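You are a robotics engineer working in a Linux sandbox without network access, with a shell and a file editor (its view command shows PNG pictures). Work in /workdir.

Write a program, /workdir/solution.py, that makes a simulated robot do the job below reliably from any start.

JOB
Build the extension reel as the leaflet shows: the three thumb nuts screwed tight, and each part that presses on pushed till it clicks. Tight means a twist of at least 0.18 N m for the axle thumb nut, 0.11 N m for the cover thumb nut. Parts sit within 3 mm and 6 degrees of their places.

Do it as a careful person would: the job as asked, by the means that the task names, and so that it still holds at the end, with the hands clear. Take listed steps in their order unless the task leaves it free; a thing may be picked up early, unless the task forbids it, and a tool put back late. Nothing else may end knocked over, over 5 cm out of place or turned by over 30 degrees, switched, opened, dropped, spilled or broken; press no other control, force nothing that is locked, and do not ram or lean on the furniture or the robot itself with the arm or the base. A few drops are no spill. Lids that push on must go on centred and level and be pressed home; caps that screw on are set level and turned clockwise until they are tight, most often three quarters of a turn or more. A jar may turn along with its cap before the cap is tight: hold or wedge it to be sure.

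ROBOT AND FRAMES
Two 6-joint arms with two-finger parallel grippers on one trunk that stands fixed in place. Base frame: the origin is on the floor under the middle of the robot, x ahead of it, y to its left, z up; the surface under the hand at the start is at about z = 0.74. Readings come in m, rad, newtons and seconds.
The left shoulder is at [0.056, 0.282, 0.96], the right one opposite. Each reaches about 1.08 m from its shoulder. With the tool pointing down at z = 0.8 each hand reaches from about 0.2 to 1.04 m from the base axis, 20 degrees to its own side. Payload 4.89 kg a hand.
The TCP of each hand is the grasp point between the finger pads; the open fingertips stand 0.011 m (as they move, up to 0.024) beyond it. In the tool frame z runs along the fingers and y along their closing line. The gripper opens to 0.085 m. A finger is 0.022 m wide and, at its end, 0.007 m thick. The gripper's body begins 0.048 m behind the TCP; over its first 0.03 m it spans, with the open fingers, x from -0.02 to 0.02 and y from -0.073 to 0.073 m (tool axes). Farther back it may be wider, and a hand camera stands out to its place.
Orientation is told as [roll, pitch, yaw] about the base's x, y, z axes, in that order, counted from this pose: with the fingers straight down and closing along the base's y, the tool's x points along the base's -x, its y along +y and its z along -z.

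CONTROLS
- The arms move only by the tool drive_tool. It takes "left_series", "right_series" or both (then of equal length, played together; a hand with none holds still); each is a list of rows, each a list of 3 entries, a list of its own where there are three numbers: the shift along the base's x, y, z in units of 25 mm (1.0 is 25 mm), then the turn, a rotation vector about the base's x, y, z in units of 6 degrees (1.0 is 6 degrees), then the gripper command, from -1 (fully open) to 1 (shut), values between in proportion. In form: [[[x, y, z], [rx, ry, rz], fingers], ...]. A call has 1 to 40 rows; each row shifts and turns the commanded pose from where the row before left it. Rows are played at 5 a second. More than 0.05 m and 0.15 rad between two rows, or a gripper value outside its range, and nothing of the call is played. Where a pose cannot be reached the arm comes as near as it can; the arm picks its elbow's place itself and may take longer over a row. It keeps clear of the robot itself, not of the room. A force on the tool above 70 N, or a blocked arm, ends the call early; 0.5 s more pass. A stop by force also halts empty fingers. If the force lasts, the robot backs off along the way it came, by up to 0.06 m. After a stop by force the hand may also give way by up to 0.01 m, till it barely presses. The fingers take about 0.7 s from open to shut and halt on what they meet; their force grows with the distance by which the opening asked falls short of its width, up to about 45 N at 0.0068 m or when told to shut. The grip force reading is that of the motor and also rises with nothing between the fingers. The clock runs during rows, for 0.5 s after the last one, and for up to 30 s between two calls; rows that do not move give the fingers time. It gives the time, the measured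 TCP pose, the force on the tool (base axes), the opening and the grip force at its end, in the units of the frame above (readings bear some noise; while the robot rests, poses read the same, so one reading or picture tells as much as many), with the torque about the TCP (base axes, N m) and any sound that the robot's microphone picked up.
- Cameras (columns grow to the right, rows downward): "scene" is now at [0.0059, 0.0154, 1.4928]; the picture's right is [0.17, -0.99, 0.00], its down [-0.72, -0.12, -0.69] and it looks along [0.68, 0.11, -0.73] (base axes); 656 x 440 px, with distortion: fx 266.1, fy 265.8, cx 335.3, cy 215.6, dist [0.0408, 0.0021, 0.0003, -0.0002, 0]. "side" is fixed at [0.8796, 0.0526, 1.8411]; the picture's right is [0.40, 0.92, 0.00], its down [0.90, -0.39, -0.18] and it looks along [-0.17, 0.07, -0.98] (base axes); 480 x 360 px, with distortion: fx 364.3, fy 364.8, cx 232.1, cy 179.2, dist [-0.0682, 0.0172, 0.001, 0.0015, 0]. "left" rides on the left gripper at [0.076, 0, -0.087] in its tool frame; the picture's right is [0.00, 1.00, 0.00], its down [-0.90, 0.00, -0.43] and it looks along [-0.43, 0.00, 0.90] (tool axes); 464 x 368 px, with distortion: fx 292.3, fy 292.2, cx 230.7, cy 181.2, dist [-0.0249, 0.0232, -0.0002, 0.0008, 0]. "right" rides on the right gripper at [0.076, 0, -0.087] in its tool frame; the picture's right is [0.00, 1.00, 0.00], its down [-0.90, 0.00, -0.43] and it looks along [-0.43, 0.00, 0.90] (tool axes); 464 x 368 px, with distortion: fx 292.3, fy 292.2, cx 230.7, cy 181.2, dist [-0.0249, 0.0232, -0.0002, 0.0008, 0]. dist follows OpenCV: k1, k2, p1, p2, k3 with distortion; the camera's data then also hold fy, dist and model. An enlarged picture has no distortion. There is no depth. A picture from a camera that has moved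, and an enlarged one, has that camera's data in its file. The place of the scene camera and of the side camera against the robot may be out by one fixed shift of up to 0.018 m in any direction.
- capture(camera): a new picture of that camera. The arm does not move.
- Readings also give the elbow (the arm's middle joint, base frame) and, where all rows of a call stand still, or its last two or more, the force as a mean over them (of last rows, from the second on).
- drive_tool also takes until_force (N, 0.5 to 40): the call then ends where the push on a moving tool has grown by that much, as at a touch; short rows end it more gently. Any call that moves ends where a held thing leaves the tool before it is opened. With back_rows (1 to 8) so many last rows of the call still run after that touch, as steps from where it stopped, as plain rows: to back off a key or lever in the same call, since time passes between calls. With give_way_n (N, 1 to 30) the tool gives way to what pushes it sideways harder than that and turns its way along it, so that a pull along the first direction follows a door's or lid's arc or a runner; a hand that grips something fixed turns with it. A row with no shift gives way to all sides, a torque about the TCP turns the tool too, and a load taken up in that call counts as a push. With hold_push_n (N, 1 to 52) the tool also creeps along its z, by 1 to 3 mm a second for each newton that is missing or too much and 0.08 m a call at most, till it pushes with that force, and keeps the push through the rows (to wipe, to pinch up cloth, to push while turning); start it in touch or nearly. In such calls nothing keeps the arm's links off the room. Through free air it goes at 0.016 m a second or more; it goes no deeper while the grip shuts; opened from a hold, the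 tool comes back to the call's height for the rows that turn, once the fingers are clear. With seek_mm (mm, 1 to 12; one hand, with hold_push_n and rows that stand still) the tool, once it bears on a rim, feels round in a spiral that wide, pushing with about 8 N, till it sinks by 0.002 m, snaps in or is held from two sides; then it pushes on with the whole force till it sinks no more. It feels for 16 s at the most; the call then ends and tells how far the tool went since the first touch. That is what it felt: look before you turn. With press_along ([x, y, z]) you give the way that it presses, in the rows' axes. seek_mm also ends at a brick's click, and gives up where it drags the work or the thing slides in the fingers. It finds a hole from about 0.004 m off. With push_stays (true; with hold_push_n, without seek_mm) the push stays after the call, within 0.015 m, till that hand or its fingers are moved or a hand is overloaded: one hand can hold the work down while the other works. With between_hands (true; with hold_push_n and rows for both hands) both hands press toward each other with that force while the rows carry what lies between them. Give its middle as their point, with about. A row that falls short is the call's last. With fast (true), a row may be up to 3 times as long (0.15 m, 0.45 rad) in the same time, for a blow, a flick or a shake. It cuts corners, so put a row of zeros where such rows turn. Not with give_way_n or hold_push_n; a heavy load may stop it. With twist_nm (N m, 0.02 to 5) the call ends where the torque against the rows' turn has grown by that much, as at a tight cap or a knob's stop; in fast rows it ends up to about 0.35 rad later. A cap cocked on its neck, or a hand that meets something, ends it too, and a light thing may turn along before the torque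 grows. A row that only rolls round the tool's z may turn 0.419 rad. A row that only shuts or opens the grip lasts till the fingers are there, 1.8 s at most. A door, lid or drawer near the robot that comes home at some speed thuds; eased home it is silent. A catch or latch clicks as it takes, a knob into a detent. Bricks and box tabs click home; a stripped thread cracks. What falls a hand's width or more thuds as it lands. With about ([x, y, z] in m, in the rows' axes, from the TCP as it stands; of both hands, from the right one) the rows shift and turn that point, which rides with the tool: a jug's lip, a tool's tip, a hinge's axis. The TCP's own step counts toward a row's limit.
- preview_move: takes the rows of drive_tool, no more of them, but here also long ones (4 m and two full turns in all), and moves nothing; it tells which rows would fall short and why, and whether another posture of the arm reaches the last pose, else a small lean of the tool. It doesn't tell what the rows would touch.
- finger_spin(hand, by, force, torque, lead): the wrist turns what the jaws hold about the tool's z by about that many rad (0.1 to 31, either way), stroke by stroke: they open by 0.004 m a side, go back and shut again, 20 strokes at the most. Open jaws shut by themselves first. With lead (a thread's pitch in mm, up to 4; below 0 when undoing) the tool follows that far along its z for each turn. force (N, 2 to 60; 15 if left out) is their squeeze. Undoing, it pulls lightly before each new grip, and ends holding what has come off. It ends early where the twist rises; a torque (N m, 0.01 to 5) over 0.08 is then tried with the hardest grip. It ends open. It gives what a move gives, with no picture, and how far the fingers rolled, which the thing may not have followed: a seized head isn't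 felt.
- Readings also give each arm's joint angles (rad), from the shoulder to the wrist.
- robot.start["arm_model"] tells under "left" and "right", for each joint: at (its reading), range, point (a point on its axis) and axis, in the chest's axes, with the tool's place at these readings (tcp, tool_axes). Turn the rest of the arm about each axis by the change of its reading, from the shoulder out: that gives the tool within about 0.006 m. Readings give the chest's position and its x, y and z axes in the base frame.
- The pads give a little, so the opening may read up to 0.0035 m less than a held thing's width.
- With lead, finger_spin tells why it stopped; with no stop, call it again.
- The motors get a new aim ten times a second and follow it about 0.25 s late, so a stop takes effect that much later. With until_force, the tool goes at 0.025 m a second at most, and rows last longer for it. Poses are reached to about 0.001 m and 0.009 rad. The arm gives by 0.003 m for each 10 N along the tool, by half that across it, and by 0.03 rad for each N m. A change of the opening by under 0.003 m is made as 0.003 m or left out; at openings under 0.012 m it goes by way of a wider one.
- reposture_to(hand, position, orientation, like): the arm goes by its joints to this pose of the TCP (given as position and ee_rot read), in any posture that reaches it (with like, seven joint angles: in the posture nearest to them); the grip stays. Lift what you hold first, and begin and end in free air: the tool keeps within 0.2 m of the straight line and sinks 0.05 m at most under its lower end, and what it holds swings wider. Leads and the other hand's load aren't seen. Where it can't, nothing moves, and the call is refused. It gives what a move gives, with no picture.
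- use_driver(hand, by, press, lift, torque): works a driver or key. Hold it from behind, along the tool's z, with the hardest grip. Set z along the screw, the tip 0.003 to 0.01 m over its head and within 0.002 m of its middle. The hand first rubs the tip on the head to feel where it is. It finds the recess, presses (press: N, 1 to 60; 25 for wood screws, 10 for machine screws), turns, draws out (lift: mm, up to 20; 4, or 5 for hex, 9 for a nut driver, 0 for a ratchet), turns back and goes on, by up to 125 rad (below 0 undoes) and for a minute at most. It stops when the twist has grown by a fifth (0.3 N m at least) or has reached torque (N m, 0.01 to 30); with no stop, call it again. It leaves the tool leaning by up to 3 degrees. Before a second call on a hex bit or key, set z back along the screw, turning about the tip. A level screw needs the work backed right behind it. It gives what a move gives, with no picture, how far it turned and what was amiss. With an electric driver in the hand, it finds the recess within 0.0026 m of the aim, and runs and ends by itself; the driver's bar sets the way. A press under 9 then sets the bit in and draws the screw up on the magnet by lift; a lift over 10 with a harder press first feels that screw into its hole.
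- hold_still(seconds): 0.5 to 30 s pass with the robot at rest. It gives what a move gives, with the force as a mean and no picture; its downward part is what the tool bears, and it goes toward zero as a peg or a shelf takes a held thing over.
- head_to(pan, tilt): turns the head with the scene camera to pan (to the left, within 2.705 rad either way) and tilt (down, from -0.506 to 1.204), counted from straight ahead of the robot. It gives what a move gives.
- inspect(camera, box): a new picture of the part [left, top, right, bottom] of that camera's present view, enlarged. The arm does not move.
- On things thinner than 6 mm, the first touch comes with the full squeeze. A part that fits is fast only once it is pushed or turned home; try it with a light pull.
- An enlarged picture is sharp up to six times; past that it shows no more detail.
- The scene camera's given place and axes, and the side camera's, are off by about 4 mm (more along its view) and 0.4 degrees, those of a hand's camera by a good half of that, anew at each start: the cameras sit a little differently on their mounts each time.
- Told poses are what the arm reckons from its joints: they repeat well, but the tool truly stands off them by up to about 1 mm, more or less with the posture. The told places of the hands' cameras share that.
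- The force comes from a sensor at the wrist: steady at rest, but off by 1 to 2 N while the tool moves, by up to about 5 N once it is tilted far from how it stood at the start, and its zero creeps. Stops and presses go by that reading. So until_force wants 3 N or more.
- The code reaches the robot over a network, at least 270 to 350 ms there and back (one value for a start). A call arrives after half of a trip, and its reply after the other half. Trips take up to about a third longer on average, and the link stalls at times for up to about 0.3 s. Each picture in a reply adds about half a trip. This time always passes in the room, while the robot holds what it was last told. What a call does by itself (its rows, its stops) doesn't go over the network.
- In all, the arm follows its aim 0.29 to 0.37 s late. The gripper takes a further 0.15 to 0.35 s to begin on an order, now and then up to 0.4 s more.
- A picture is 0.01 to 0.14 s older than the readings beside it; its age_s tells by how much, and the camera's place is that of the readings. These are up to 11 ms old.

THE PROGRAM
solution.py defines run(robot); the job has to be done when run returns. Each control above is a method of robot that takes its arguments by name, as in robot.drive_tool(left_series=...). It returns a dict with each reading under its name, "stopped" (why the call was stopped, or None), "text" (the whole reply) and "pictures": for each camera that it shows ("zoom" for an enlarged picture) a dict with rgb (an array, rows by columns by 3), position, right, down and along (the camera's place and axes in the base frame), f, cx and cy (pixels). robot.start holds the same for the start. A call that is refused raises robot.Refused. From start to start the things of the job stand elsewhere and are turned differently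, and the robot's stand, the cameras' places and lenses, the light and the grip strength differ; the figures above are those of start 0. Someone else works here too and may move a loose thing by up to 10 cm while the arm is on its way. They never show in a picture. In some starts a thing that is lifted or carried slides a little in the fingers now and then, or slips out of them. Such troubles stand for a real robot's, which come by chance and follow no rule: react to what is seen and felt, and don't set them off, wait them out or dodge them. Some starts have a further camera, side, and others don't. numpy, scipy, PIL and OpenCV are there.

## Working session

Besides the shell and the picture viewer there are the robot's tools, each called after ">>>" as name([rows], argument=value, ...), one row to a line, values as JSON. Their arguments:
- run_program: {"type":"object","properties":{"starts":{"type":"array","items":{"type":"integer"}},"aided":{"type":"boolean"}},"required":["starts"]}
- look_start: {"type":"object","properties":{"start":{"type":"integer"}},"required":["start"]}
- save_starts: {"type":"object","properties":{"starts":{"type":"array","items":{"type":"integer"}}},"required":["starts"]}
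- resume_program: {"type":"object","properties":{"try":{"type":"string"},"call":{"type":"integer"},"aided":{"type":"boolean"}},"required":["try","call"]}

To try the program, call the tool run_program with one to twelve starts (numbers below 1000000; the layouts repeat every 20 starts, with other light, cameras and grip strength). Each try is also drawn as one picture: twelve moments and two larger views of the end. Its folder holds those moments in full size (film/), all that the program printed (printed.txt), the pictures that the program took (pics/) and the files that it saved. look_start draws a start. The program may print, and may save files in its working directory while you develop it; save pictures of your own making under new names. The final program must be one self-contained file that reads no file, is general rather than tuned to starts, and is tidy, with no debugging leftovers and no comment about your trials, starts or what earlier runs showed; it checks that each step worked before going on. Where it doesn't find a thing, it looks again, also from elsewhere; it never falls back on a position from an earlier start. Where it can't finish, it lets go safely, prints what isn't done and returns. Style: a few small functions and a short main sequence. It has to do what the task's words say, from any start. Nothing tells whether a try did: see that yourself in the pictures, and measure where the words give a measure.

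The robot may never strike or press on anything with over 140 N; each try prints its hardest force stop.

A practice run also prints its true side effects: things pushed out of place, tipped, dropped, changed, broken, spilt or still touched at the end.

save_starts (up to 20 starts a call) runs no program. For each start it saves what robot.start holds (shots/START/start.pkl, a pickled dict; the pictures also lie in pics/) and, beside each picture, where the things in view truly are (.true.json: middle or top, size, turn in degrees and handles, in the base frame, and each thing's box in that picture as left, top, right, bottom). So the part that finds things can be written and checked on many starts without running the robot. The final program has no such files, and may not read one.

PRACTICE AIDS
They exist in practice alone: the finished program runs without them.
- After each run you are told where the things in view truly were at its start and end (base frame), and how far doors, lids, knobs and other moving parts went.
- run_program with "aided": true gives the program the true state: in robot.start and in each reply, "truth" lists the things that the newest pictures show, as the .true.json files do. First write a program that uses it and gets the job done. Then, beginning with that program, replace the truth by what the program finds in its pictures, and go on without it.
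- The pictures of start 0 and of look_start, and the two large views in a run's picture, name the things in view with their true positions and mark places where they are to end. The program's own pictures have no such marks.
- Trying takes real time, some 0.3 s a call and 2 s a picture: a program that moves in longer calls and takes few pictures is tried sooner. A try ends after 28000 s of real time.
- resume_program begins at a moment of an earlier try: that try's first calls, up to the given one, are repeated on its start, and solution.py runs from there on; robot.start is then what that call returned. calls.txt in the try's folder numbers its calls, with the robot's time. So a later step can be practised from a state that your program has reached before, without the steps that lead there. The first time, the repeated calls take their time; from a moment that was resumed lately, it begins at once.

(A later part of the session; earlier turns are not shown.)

```bash
cd /workdir/dev; cat p1_geom.py p2_*.py
```

```text
"""Builds the extension reel: finds each part by its edges, stands it up if it lies, and fits it."""
import contextlib
import functools
import itertools
from dataclasses import dataclass

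import cv2
import numpy as np
from scipy.ndimage import gaussian_filter
from scipy.spatial import ConvexHull

MM = 1e-3
X, Y, Z = np.eye(3)
DOWN = np.diag([-1.0, 1.0, -1.0])


# ---------------------------------------------------------------- poses

def unit(v):
    return np.asarray(v, float) / (np.linalg.norm(v) + 1e-12)


def turn(vector):
    return cv2.Rodrigues(np.asarray(vector, float))[0]


def turn_vector(rotation):
    return cv2.Rodrigues(np.ascontiguousarray(rotation))[0].ravel()


def turn_onto(a, b):
    """The least rotation that takes direction a to direction b."""
    axis = np.cross(a, b)
    if np.linalg.norm(axis) < 1e-9:
        return np.eye(3) if np.dot(a, b) > 0 else turn(np.pi * unit(np.cross(a, [0.6, 0.7, 0.4])))
    return turn(unit(axis) * np.arctan2(np.linalg.norm(axis), np.dot(a, b)))


def pose(place=(0, 0, 0), rotation=np.eye(3)):
    result = np.eye(4)
    result[:3, :3], result[:3, 3] = rotation, place
    return result


def inverse(p):
    return pose(-p[:3, :3].T @ p[:3, 3], p[:3, :3].T)


def moved(p, points):
    return np.asarray(points) @ p[:3, :3].T + p[:3, 3]


def shifted(p, by):
    return pose(p[:3, 3] + by, p[:3, :3])


def nudged(p, step):
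    """Pose p after a shift (first three numbers) and a turn about its own origin (last three)."""
    return pose(p[:3, 3] + step[:3], turn(step[3:6]) @ p[:3, :3])


def difference(a, b):
    """The step that nudges pose b into pose a."""
    return np.r_[a[:3, 3] - b[:3, 3], turn_vector(a[:3, :3] @ b[:3, :3].T)]


def tilt_of(p):
    return np.degrees(np.arccos(np.clip(p[2, 2], -1, 1)))


def yaw_of(p):
    return np.arctan2(p[1, 0] - p[0, 1], p[0, 0] + p[1, 1])


def levelled(p):
    return pose(p[:3, 3], turn(Z * yaw_of(p)))


# ---------------------------------------------------------------- shapes (given in mm)

def ring(radius, z, at=(0, 0)):
    angles = np.linspace(0, 2 * np.pi, 96 if radius > 25 else 48 if radius > 5 else 24, endpoint=False)
    radius *= 1 + (np.pi / len(angles)) ** 2 / 3
    return np.c_[at[0] + radius * np.cos(angles), at[1] + radius * np.sin(angles), np.full(len(angles), z)] * MM


def lathe(*profile, at=(0, 0)):
    return np.vstack([ring(radius, z, at) for radius, z in profile])


def rounded(radius, z, fillet):
    """The profile of a top edge at (radius, z) that is rounded off."""
    return [(radius - fillet * (1 - np.cos(a)), z - fillet * (1 - np.sin(a))) for a in np.linspace(0, np.pi / 2, 5)]


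def oblong(length, width, z, at=(0, 0)):
    return np.array([(at[0] + a * length / 2, at[1] + b * width / 2, z)
                     for a, b in ((1, 1), (-1, 1), (-1, -1), (1, -1))]) * MM


def block(length, width, foot, top, at=(0, 0), fillet=0.0, chamfer=0.0):
    corners = np.array(list(itertools.product((-1, 1), repeat=3)))
    ball = [unit(v) for v in itertools.product((0, 1, 2), repeat=3) if 2 in v]
    cuts = [fillet * (1 - v) for v in ball] if fillet else chamfer * (1 - np.eye(3)) if chamfer else [0]
    half = np.array([length, width, top - foot]) / 2
    return (np.vstack([corners * (half - cut) for cut in cuts]) + [*at, (foot + top) / 2]) * MM


def tube(inner, outer, foot, top):
    """A round wall, as convex pieces."""
    walls = np.stack([ring(radius, z) for radius in (inner, outer) for z in (foot, top)])
    return [walls[:, np.arange(k, k + 7, 3) % 96].reshape(-1, 3) for k in range(0, 96, 6)]


def creases(length, width, height, inset):
    """The twelve edges of a block: the ends of each, and the outward directions of its two faces."""
    half = np.array([length, width, height]) / 2 - inset
    return [(((a * i + b * k + np.outer((1, -1), c)) * half + Z * height / 2) * MM, np.array([a * i, b * k]))
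            for a, b, c in ((X, Y, Z), (Y, Z, X), (Z, X, Y)) for i in (1, -1) for k in (1, -1)]


def on_side(line, x):
    """A flat line set upright on the face at x."""
    return np.c_[np.full(len(line), x * MM), line[:, 0] * np.sign(x), line[:, 1]]


def on_foot(line):
    return line[::-1]


def faces_of(points):
    planes = ConvexHull(points).equations
    return planes[np.unique(np.round(planes, 4), axis=0, return_index=True)[1]]


def crosses(faces, eye, points, slack=0.15 * MM):
    """Whether the line of sight from the eye to each point passes through a convex solid."""
    start = faces[:, :3] @ eye + faces[:, 3] + slack
    slope = (points - eye) @ faces[:, :3].T + 1e-12
    hit = -start / slope
    enter = np.where(slope < 0, hit, 0).max(1)
    leave = np.where(slope > 0, hit, 1).min(1)
    return enter < leave


class Shape:
    """Convex solids whose outlines show, closed lines (holes, rims) that show from their open side,
    further convex bulk that only takes up room, and creases of the first solid."""

    def __init__(self, solids=(), lines=(), bulk=(), folds=()):
        self.solids, self.lines, self.body, self.folds = list(solids), list(lines), [*solids, *bulk], folds
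        self.faces = [faces_of(solid) for solid in self.body]
        self.points = np.vstack([*solids, *lines])
        self.middle, self.tint = (self.points.min(0) + self.points.max(0)) / 2, None
        self.radius = np.linalg.norm(self.points - self.middle, axis=1).max()

    def edges(self, eye, spacing):
        """Points on the edges that show from the eye (own frame), and the edges' directions there."""
        sight = turn_onto(unit(self.middle - eye), Z)
        found = []
        for index, solid in enumerate(self.solids):
            seen = (solid - eye) @ sight.T
            outline = solid[cv2.convexHull((seen[:, :2] / seen[:, 2:]).astype(np.float32), returnPoints=False).ravel()]
            found.append((*along(outline, spacing), index))
        for line in self.lines:
            if np.cross(line[1] - line[0], line[2] - line[1]) @ (eye - line[0]) > 0:
                found.append((*along(line, spacing), -1))
        found += [(*along(ends, 2 * spacing), 0) for ends, sides in self.folds if (sides @ unit(eye - ends[0]) > 0.2).all()]
        points, ways = (np.vstack([f[k] for f in found] + [np.zeros((0, 3))]) for k in (0, 1))
        owner = np.concatenate([np.full(len(f[0]), f[2]) for f in found] + [[]])
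        shows = np.ones(len(points), bool)
        for index, faces in enumerate(self.faces):
            other = shows & (owner != index)
            shows[other] = ~crosses(faces, eye, points[other])
        return points[shows], ways[shows]


def along(loop, spacing):
    steps = np.roll(loop, -1, axis=0) - loop
    lengths = np.linalg.norm(steps, axis=1) + 1e-12
    ends = np.cumsum(lengths)
    count = max(4, int(ends[-1] / spacing))
    at = (np.arange(count) + 0.5) * ends[-1] / count
    index = np.searchsorted(ends, at)
    ways = steps[index] / lengths[index, None]
    return loop[index] + ways * (at - ends[index] + lengths[index])[:, None], ways


# ---------------------------------------------------------------- the arms' geometry

PAN_AXIS = np.array([0.06, 0.42, 0.96])
UPPER_ARM, FOREARM, SIDESTEP, WRIST, HAND = 0.425, 0.392, 0.134, 0.100, 0.242
JOINT_LOW = np.array([-1.3, -0.9, 0.30, -0.9, 0.30, -2.95])
JOINT_HIGH = np.array([1.6, 1.6, 2.65, 4.0, 2.84, 2.95])
CAMERA = pose([0.0757, 0, -0.0863], turn(Y * -0.4451) @ turn(Z * np.pi / 2))
MIRROR = {"left": np.eye(4), "right": np.diag([1.0, -1.0, 1.0, 1.0])}


def posture(side, hands):
    """For a stack of hand poses: joint angles (NaN where out of reach), and points along the arm."""
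    hands = MIRROR[side] @ np.reshape(hands, (-1, 4, 4)) @ MIRROR[side]
    fingers = hands[:, :3, 2]
    knuckle = hands[:, :3, 3] - HAND * fingers - PAN_AXIS
    with np.errstate(invalid="ignore"):
        pan = -np.arctan2(knuckle[:, 1], knuckle[:, 0]) - np.arcsin(SIDESTEP / np.hypot(*knuckle[:, :2].T))
        ahead, aside = np.c_[np.cos(pan), -np.sin(pan), 0 * pan], np.c_[np.sin(pan), np.cos(pan), 0 * pan]
        link = np.cross(fingers, aside)
        link /= np.linalg.norm(link, axis=1)[:, None]
        wrist = knuckle - WRIST * link
        out, up = (wrist * ahead).sum(1), wrist[:, 2]
        elbow = np.arccos((out ** 2 + up ** 2 - UPPER_ARM ** 2 - FOREARM ** 2) / (2 * UPPER_ARM * FOREARM))
    lift = np.arctan2(out, up) - np.arctan2(FOREARM * np.sin(elbow), UPPER_ARM + FOREARM * np.cos(elbow))
    pitch = lift + elbow - np.arctan2(-link[:, 2], (link * ahead).sum(1))
    lean = np.arccos(-(fingers * aside).sum(1))
    roll = np.arctan2(-(hands[:, :3, 1] * link).sum(1), -(hands[:, :3, 0] * link).sum(1))
    angles = np.c_[pan, lift, elbow, pitch, lean, roll]
    angles[~((angles > JOINT_LOW) & (angles < JOINT_HIGH)).all(1)] = np.nan
    bend = UPPER_ARM * (np.sin(lift)[:, None] * ahead + np.cos(lift)[:, None] * Z)
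    motor = wrist + SIDESTEP * aside
    bones = np.stack([bend, (bend + motor) / 2, motor, wrist, knuckle, knuckle + 0.07 * fingers], axis=1)
    return angles, (bones + PAN_AXIS) * MIRROR[side].diagonal()[:3]


def hand_rotation(side, angles):
    pan, lift, elbow, pitch, lean, roll = angles
    rotation = turn(-Z * pan) @ turn(Y * (lift + elbow - pitch)) @ turn(X * (lean - np.pi / 2)) @ turn(Z * roll) @ DOWN
    return MIRROR[side][:3, :3] @ rotation @ MIRROR[side][:3, :3]
```

```bash
cd /workdir/dev; cat p3_vision.py p4_parts.py
```

```text
# ---------------------------------------------------------------- seeing

def tint_gap(tints, tint, slack):
    """How far tints lie from what a thing of this tint shows on its partly shaded sides."""
    slack += 0.2 * np.hypot(*tint[1:])
    return np.linalg.norm((tints - tint + 0.35 * X) / [0.55, slack, slack], axis=-1)


class View:
    """An undistorted picture, its camera, and the convex things that stand in its way."""

    def __init__(self, picture, mount=np.eye(4), grey=0):
        u, _, v = np.linalg.svd(np.array([picture[key] for key in ("right", "down", "along")], float).T)
        self.told = pose(picture["position"], u @ v)
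        self.camera = self.told @ mount
        self.f, self.centre = picture["f"], np.array([picture["cx"], picture["cy"]])
        self.image = cv2.GaussianBlur(picture["rgb"].astype(np.float32), (0, 0), 0.7)
        self.size = np.array(self.image.shape[1::-1])
        self.grey, self.fingers, self.screens, self.slopes = grey, [], [], {}

    def project(self, points):
        seen = moved(inverse(self.camera), points)
        return seen[..., :2] / seen[..., 2:] * self.f + self.centre

    def scale(self, point):
        """Pixels per metre at a point."""
        return self.f / moved(inverse(self.camera), point)[2]

    def shows(self, points):
        pixels = self.project(points)
        clear = ((pixels > 3) & (pixels < self.size - 4)).all(1)
        for faces in self.screens:
            clear[clear] = ~crosses(faces, self.camera[:3, 3], points[clear])
        return clear

    def tints(self, pixels):
        """Log brightness, red and blue at these pixels, against the board's grey."""
        column, row = np.moveaxis(np.round(pixels).clip(0, self.size - 1).astype(int), -1, 0)
        return np.log(self.image[row, column] + 8) @ np.array([[1 / 3, 1, 0], [1 / 3, -1, -1], [1 / 3, 0, 1]]) - self.grey

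    def outline(self, shape, p, gap=5):
        """The shape's visible edge points at pose p, about gap pixels apart: places, pixels and normals."""
        points, ways = shape.edges(moved(inverse(p), self.camera[:3, 3]), gap / self.scale(moved(p, shape.middle)))
        points, ahead = moved(p, points), moved(p, points + ways * 1e-4)
        clear = self.shows(points)
        pixels = self.project(points[clear])
        normals = (self.project(ahead[clear]) - pixels)[:, ::-1] * [1, -1]
        return points[clear], pixels, normals / (np.linalg.norm(normals, axis=1)[:, None] + 1e-12)

    def directions(self, shrink):
        """The picture's edge directions as (cos, sin) of twice their angle, fading where edges are faint."""
        if shrink not in self.slopes:
            small = cv2.resize(np.sqrt(self.image + 4), None, fx=1 / shrink, fy=1 / shrink, interpolation=cv2.INTER_AREA)
            gy, gx = np.gradient(cv2.GaussianBlur(small, (0, 0), 0.6), axis=(0, 1))
            xx, yy, xy = (gx * gx).sum(2), (gy * gy).sum(2), (gx * gy).sum(2)
            field = np.dstack([xx - yy, 2 * xy]) / (xx + yy + 6 * np.median(xx + yy) + 0.004)[..., None]
            self.slopes[shrink] = cv2.GaussianBlur(field, (0, 0), 0.6)
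        return self.slopes[shrink]

    def borders(self, shrink, tint):
        """The outward direction of the borders of what has a tint."""
        if (shrink, tint) not in self.slopes:
            pixels = np.mgrid[:self.size[0], :self.size[1]].T
            inside = 1 / (1 + tint_gap(self.tints(pixels), tint, 0.12) ** 6 / 3) if tint else 0.0 * pixels[..., 0]
            small = cv2.resize(inside, None, fx=1 / shrink, fy=1 / shrink, interpolation=cv2.INTER_AREA)
            self.slopes[shrink, tint] = -2.0 * np.dstack(np.gradient(cv2.GaussianBlur(small, (0, 0), 0.8))[::-1]).astype(np.float32)
        return self.slopes[shrink, tint]

    def agreement(self, pixels, normals, shrink, reach=0, tint=None):
        """How well the picture's edges, and the borders of a tint, follow these edge points, for all shifts within reach."""
        field = np.pad(np.dstack([self.directions(shrink), self.borders(shrink, tint)]), ((reach + 1,) * 2, (reach + 1,) * 2, (0, 0)))
        windows = np.lib.stride_tricks.sliding_window_view(field, (2 * reach + 1,) * 2, axis=(0, 1))
        column, row = np.round((pixels + 0.5) / shrink + 0.5).astype(int).T
        wanted = np.c_[normals[:, 0] ** 2 - normals[:, 1] ** 2, 2 * normals[:, 0] * normals[:, 1], normals]
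        return np.tensordot(wanted.astype(np.float32), windows[row, column], 2)

    def nearest_edges(self, pixels, normals, reach):
        """How far the picture's edge lies from each point along its normal, and how distinct it is."""
        offsets = np.arange(-reach - 2, reach + 2.1, 0.5)
        profile = 0
        for aside in (-2.4, -1.2, 0, 1.2, 2.4):
            at = (pixels + aside * normals[:, ::-1] * [1, -1])[:, None] + offsets[:, None] * normals[:, None]
            profile += cv2.remap(self.image, at.astype(np.float32), None, cv2.INTER_LINEAR, None, cv2.BORDER_REPLICATE) / 5
        slope = np.linalg.norm(profile[:, 4:] - profile[:, :-4], axis=2)
        before, here, after, offsets = slope[:, :-2], slope[:, 1:-1], slope[:, 2:], offsets[3:-3]
        merit = (here >= before) * (here > after) * np.sqrt(here) * np.exp(-0.8 * (offsets / reach) ** 2)
        best = np.arange(len(pixels)), merit.argmax(1)
        a, b, c, found = before[best], here[best], after[best], merit[best] > 0
        return offsets[best[1]] + found * 0.25 * (a - c) / np.minimum(a - 2 * b + c, -1e-6), found * b / (b + 6)


def edge_equations(shape, p, view, reach, snap):
    """Linear equations for a step of the pose (6 columns) and of the camera on its mount (6 more)."""
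    points, pixels, normals = view.outline(shape, p)
    if len(points) < 4:
        return np.zeros((0, 12)), np.zeros(0), np.zeros(0)
    scale, jump = view.scale(points.mean(0)), np.zeros(2)
    if snap:
        cells = int(snap * scale / 2) + 1
        votes = view.agreement(pixels, normals, 2, cells, shape.tint)
        jump = 2.0 * (np.array(np.unravel_index(votes.argmax(), votes.shape))[::-1] - cells)
    span = max(2, round(reach * scale))
    offsets, weights = view.nearest_edges(pixels + jump, normals, span)
    seen = moved(inverse(view.camera), points)
    local = np.c_[normals, -(normals * seen[:, :2]).sum(1) / seen[:, 2]] * view.f / seen[:, 2:]
    pull = local @ view.camera[:3, :3].T
    rows = np.c_[pull, np.cross(points - p[:3, 3], pull), -local, -np.cross(seen, local)]
    return rows / span, (offsets + normals @ jump) / span, weights


def refine(shape, p, views, freedom, reaches=(2, 1.2, 0.7, 0.4, 0.25), snap=0.0, calibrate=False):
    """Moves pose p till the shape's edges lie on the pictures' edges; freedom is the covariance of p.

    With calibrate, the views' camera is also moved on its mount."""
    start, stiffness = p, np.zeros((12, 12))
    stiffness[:6, :6] = np.linalg.inv(freedom)
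    stiffness[6:, 6:] = np.diag(1 / np.repeat([0.003, 0.006], 3) ** 2 if calibrate else np.full(6, 1e16))
    for index, reach in enumerate(reaches):
        blocks = [edge_equations(shape, p, view, reach * MM, snap * (index == 0)) for view in views]
        rows, offsets, weights = (np.concatenate(column) for column in zip(*blocks))
        mount = difference(inverse(views[0].told) @ views[0].camera, np.eye(4))
        back, step, trust = np.r_[difference(start, p), -mount * calibrate], np.zeros(12), weights
        for _ in range(5):
            step = np.linalg.solve(rows.T @ (rows * trust[:, None]) + stiffness, rows.T @ (trust * offsets) + stiffness @ back)
            trust = weights / (1 + ((offsets - rows @ step) / 0.25) ** 2)
        p = nudged(p, step)
        for view in views if calibrate else ():
            view.camera = view.camera @ nudged(np.eye(4), step[6:])
    return p


def freedom(shift, angle, axes=np.eye(3)):
    """A pose's covariance from its spread along (mm) and about (degrees) three axes."""
    spread = np.r_[np.ones(3) * shift * MM, np.radians(np.ones(3) * angle)]
    frame = np.kron(np.eye(2), axes)
    return frame @ np.diag(spread ** 2) @ frame.T


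def support(shape, p, views):
    """The share of the shape's edges that the pictures bear out, and a score that also grows with their length."""
    votes, count = np.zeros(2), 0
    for view in views:
        _, pixels, normals = view.outline(shape, p, 3)
        votes += [view.agreement(pixels, normals, 2, 0, tint).sum() for tint in (None, shape.tint)]
        count += len(pixels)
    return votes[0] / (count + 10), votes[1] - 0.3 * count


def guess(shape, rotations, middle, views, across, heights):
    """The rotation, and the place near this middle, that suit the pictures best."""
    cell = across / 12
    steps = np.arange(-across, across + cell / 2, cell)
    shifts = np.stack(np.meshgrid(steps, steps, np.arange(-heights, heights + cell / 2, cell)), -1).reshape(-1, 3)
    layouts = []
    for view in views:
        shrink = max(1, round(cell * view.scale(middle)))
        cells = np.round((view.project(middle + shifts) - view.project(middle)) / shrink).astype(int)
        layouts.append((view, shrink, np.abs(cells).max(), cells))
    found = []
    for rotation in rotations:
        p, total = pose(middle - rotation @ shape.middle, rotation), 0
        for view, shrink, reach, cells in layouts:
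            _, pixels, normals = view.outline(shape, p, 2.5 * shrink)
            total += view.agreement(pixels, normals, shrink, reach, shape.tint)[cells[:, 1] + reach, cells[:, 0] + reach] - 0.2 * len(pixels)
        found.append((total.max(), shifted(p, shifts[total.argmax()])))
    return max(found, key=lambda entry: entry[0])[1]


# ---------------------------------------------------------------- the kit
# A part's frame sits in the middle of its foot, with z up, x toward the handle and y to the left, as built.

STUDS = ((56, 0), (-56, 0))
SHAPES = {
    "shell": Shape(
        [lathe((8, 8.5), (8, 35.1), (7, 36.1)), lathe((3.95, 36.1), (3.95, 50.3), (3, 51.6)),
         block(25.8, 32.6, 0, 21.7, (-102.9, 0)), *[block(52.4, 19, 0, 22.8, (110.2, y)) for y in (45, -45)]],
        [ring(3, 51.6), ring(7, 36.1), ring(92.8, 52.8), ring(88.6, 52.8), oblong(12.7, 22.7, 21.7, (-104.5, 0)),
         *[oblong(9.7, 9.7, 23.5, (124, y)) for y in (45, -45)]],
        [*tube(88.8, 92.8, 0, 52.8), lathe((90, 0), (90, 8.5))]),
    "closed shell": Shape(
        [lathe((93.6, 53.9), (93.6, 56.9), (92.1, 58.4)), block(20, 114, 23.5, 43.5, (124, 0), fillet=5),
         block(12, 22, 7, 47, (-104.5, 0), fillet=2)], [], [lathe((92.8, 0), (92.8, 52.8))]),
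    "bearing bush": Shape(
        [lathe((19, 0), (19, 2.5)), lathe((12.95, 2.5), (12.95, 25.1), (11.6, 26.7))],
        [ring(8.4, 26.7), on_foot(ring(8.4, 0))]),
    "reel drum": Shape(
        [lathe((85, 0), (85, 2.4)), lathe((17.5, 2.4), (17.5, 22.4)),
         *[lathe((2.47, 40.9), (2.47, 55.6), (1.5, 57), at=at) for at in STUDS]],
        [ring(57.4, 40.9), ring(53.85, 40.9), ring(13.5, 22.4), *[ring(1.5, 57, at) for at in STUDS]],
        tube(53.9, 57.4, 2.4, 40.9)),
    "axle washer": Shape([lathe((15.5, 0), (15.5, 1.8))], [ring(4.3, 1.8), on_foot(ring(4.3, 0))]),
    "axle thumb nut": Shape(
        [lathe((12.5, 0), (12.5, 4)), lathe((15.25, 4), (15.25, 12.5), (14.1, 14))],
        [ring(4.3, 14), on_foot(ring(4.3, 0)), on_foot(ring(12.5, 0))]),
    "carrying handle": Shape(
        [block(20, 114, 15, 35, fillet=5), *[block(8.9, 8.9, 0, 15, (0, y)) for y in (45, -45)]]),
    "lead guide": Shape(
        [block(12, 22, 0, 40, fillet=2)], [on_side(ring(4.65, 0, (0, 27)), x) for x in (6, -6)], [], creases(12, 22, 40, 0.6)),
    "drum cover": Shape(
        [lathe((93.6, 0), (93.6, 3), (92.1, 4.5)), lathe((4, 4.5), (4, 20.2), (3, 21), at=(0, -70)),
         block(54.2, 54.2, 4.5, 20, chamfer=0.8), block(22.6, 26.7, 4.5, 14, (0, 66.2), chamfer=0.8)],
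        [*[ring(3.15, 4.5, at) for at in STUDS], oblong(46.7, 46.7, 20), oblong(16.7, 20.7, 14, (0, 66.2)),
         ring(3, 21, (0, -70))]),
    "cover thumb nut": Shape(
        [lathe((8, 0), (8, 4)), lathe((9.93, 4), (9.93, 22.4), (9, 24))],
        [ring(2.78, 24), ring(9, 24), on_foot(ring(2.78, 0)), on_foot(ring(8, 0))]),
    "thermal cutout": Shape([block(16, 20, 0, 22, fillet=1.8), lathe((3, 22), (3, 28), (2, 29))]),
    "reset button": Shape([lathe((7, 0), *rounded(7, 12.4, 2))], [on_foot(ring(3.3, 0))]),
    "crank grip": Shape(
        [lathe((9.4, 0), (9.4, 17.3)), lathe((9.4, 17.3), (10.9, 21), *rounded(10.9, 30.7, 4))], [on_foot(ring(4.3, 0))]),
    "socket module": Shape(
        [block(46, 46, 0, 28, fillet=2.5)],
        [oblong(8.7, 4.7, 28, (11.1, 0)), oblong(4.7, 7.1, 28, (-11.1, 11.1)), oblong(4.7, 7.1, 28, (-11.1, -11.1))]),
    "board": Shape(
        [block(300, 800, -12, 0), block(26, 62, 0, 18, (-110, -320)), block(46, 8, 0, 8, (35, 357))], [],
        [block(1200, 100, -12, 900, (0, -730)), block(250, 300, -12, 60, (375, 510)), block(250, 300, -12, 60, (375, -530))]),
    "leaflet": Shape(
        [], [np.array([(0, 210, 4), (0, -210, 4), (150, -210, 264), (150, 210, 264)]) * MM],
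        [block(195 - x, 420, 0, (x + 10) * 1.76, (97.5 + x / 2, 0)) for x in range(0, 150, 10)]),
}
SHAPES["shell"].middle = SHAPES["closed shell"].middle = 26 * MM * Z
SHAPES["carrying handle"].middle = 25 * MM * Z
AXLE_TOP = np.array([0, 0, 51.6]) * MM
WHITE, GREY, BLACK, ORANGE = (0.5, 0.03, -0.05), (0.05, 0.02, 0), (-0.9, 0.03, -0.02), (-0.3, 0.72, -0.3)
BLUE, BRASS, RED = (-0.2, -0.35, 0.41), (-0.4, 0.24, -0.72), (-0.4, 1.0, -0.1)
PALE = WHITE, GREY


@dataclass(frozen=True)
class Part:
    """How a part looks, is held and is fitted; lengths are in mm."""
    tint: tuple          # log brightness, red and blue against the board's grey
    alike: int           # in how many turns about its z it fits the same
    widths: tuple        # across x and across y where the pads bear; 0 where they may not
    zone: tuple          # the heights between which the pads bear
    floor: float         # the lowest that the fingertips may reach
    base: str            # what it goes onto
    seat: tuple          # where its foot ends there
    entry: float         # how far above the seat it first meets something
    finish: str          # "lay", "press" or "screw"
    pitch: float = 0.0
    twist: float = 0.0


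ROUND = 24
WASHER, HANDLE, GUIDE = "axle washer", "carrying handle", "lead guide"
PARTS = {
    "bearing bush": Part(WHITE, ROUND, (0, 26), (6, 25), 4.5, "shell", (0, 0, 9), 27.1, "lay"),
    "reel drum": Part(ORANGE, 2, (0, 35), (8, 22), 7, "shell", (0, 0, 12.5), 23, "lay"),
    "axle washer": Part(WHITE, ROUND, (0, 31), (0, 1.8), -1.5, "shell", (0, 0, 36.2), 15.4, "lay"),
    "axle thumb nut": Part(BLUE, ROUND, (0, 30.5), (4.5, 12.5), 0, "shell", (0, 0, 38), 13.6, "screw", 1.25, 0.18),
    "carrying handle": Part(BLACK, 2, (20, 0), (20, 30), 15, "shell", (124, 0, 8.5), 15, "press"),
    "lead guide": Part(GREY, 2, (12, 22), (2, 38), 0, "shell", (-104.5, 0, 7), 14.7, "press"),
    "drum cover": Part(ORANGE, 1, (54.2, 54.2), (9, 19), 7.5, "reel drum", (0, 0, 41.4), 15.6, "lay"),
    "cover thumb nut 1": Part(BRASS, ROUND, (0, 19.9), (13, 22), 0, "reel drum", (56, 0, 46.3), 10.7, "screw", 0.8, 0.11),
    "cover thumb nut 2": Part(BRASS, ROUND, (0, 19.9), (13, 22), 0, "reel drum", (-56, 0, 46.3), 10.7, "screw", 0.8, 0.11),
    "thermal cutout": Part(BLACK, 2, (16, 20), (2, 20), 0, "drum cover", (0, 66.2, 5.1), 8.9, "press"),
    "reset button": Part(RED, ROUND, (0, 14), (1, 10), -7.5, "thermal cutout", (0, 0, 22), 7, "press"),
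    "crank grip": Part(BLACK, ROUND, (0, 21.8), (19, 27), 0, "drum cover", (0, -70, 5.1), 15.9, "press"),
    "socket module": Part(WHITE, 1, (46, 46), (3, 26), 0, "drum cover", (0, 0, 5.1), 14.9, "press"),
}
FACES = {"up": np.eye(3), "broad": turn(Y * np.pi / 2), "narrow": turn(X * np.pi / 2), "down": turn(Y * np.pi)}


@functools.cache
def shape_of(name):
    shape = SHAPES[name.rstrip(" 12")]
    shape.tint = PARTS[name].tint if name in PARTS else None
    return shape


@functools.cache
def bare_shape(name):
    return Shape(shape_of(name).solids)


def turns_freely(name):
    """Whether a fitted part goes round with the drum."""
    return name != "shell" and (name == "reel drum" or turns_freely(PARTS[name].base))


def kin_of(name):
    """The parts that colour alone does not tell from this one."""
    return [other for other, part in PARTS.items() if part.tint == PARTS[name].tint or {part.tint, PARTS[name].tint} == {*PALE}]


def spins(axis, step):
    return [turn(axis * angle) for angle in np.radians(np.arange(0, 360, step))]


def resting_rotations(name):
    """The ways in which a loose part may stand, lie or lean, each turned to all sides."""
    if PARTS[name].tint == ORANGE:
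        return [spins(Z, 5), *[[yaw @ turn(Y * tilt) for yaw in spins(Z, 15)] for tilt in (0.2, 0.45)]]
    if name == HANDLE:
        return [[yaw @ turn(X * lean) @ face for yaw in spins(Z, 5)] for face in spins(Y, 90)[:3] for lean in (0, 0.15, -0.15, 0.35, -0.35)]
    if PARTS[name].alike != ROUND:
        leans = [np.eye(3), *[turn(0.33 * way) for way in (X, -X, Y, -Y)]]
        return [[yaw @ lean @ face for yaw in spins(Z, 15)] for face in FACES.values() for lean in leans]
    return [[FACES["up"]], [FACES["down"]], *[[yaw @ tilt for yaw in spins(Z, 15)] for tilt in spins(Y, 18)[1:10]]]


def has_colour(name, p, views, limit=1.6):
    """Whether the pictures show the part's colour just inside its outline; a dark part may mirror the orange around it."""
    samples, tint = [], PARTS[name].tint
    for view in views:
        _, pixels, normals = view.outline(bare_shape(name), p)
        samples.append(view.tints(pixels[:, None] + normals[:, None] * [[-1.2], [2]] * MM * view.scale(p[:3, 3])))
    if len(samples := np.vstack(samples)) < 10:
        return False
    inside, around = np.median(samples, axis=0)
    cast = around * [0, 0.8, 0.8] * (around[1] > 0.4 and tint not in PALE)
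    return tint_gap(np.array([inside, inside - cast]), tint, 0.2).min() < limit


def best_fits(name, poses, views, reaches, count=1):
    shape = shape_of(name)
    fits = [refine(shape, p, views, freedom(3, 10), reaches) for p in poses]
    return sorted(fits, key=lambda p: -support(shape, p, views)[1] * (1 + has_colour(name, p, views)))[:count]


def pin_down(name, p, views):
    """The exact pose of a part that is about at p, or turned over there."""
    shape, turns = shape_of(name), [0 * Z, X, Y, Z, Z / 2, -Z / 2]
    flips = [turn(vector * np.pi) for vector in turns[:{ROUND: 2, 2: 3, 1: 6}[PARTS[name].alike]]]
    p = best_fits(name, [p @ pose(shape.middle - flip @ shape.middle, flip) for flip in flips], views, (2, 1.2, 0.7, 0.4, 0.25))[0]
    if name == WASHER and tilt_of(p) > 90:
        p = p @ pose(2 * shape.middle, flips[1])
    flat = refine(shape, levelled(p), views, freedom(2, (0.01, 0.01, 3)), (0.7, 0.4, 0.25)) if tilt_of(p) < 4 else p
    return flat if support(shape, flat, views)[1] > 0.95 * support(shape, p, views)[1] else p


def recognise(name, views, spot, across, heights=0.012):
    """The pose near the spot in which the part suits the pictures best."""
    shape, size, part = shape_of(name), across / 12 / MM, PARTS[name]
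    tries = [guess(shape, group, spot, views, across, heights) for group in resting_rotations(name)]
    tries = best_fits(name, tries, views, (2 * size, 1.2 * size, 0.7 * size), 3)
    groups = [spins(Z, 5)] if part.tint == ORANGE else [spins(axis, 12) for axis in (X, Y, Z)[:2 + (part.alike != ROUND)]]
    tries += [guess(shape, p[:3, :3] @ np.array(group), moved(p, shape.middle), views, 0.012, 0.008) for p in tries for group in groups]
    return pin_down(name, best_fits(name, tries, views, (2, 1.2, 0.7, 0.4))[0], views)
```

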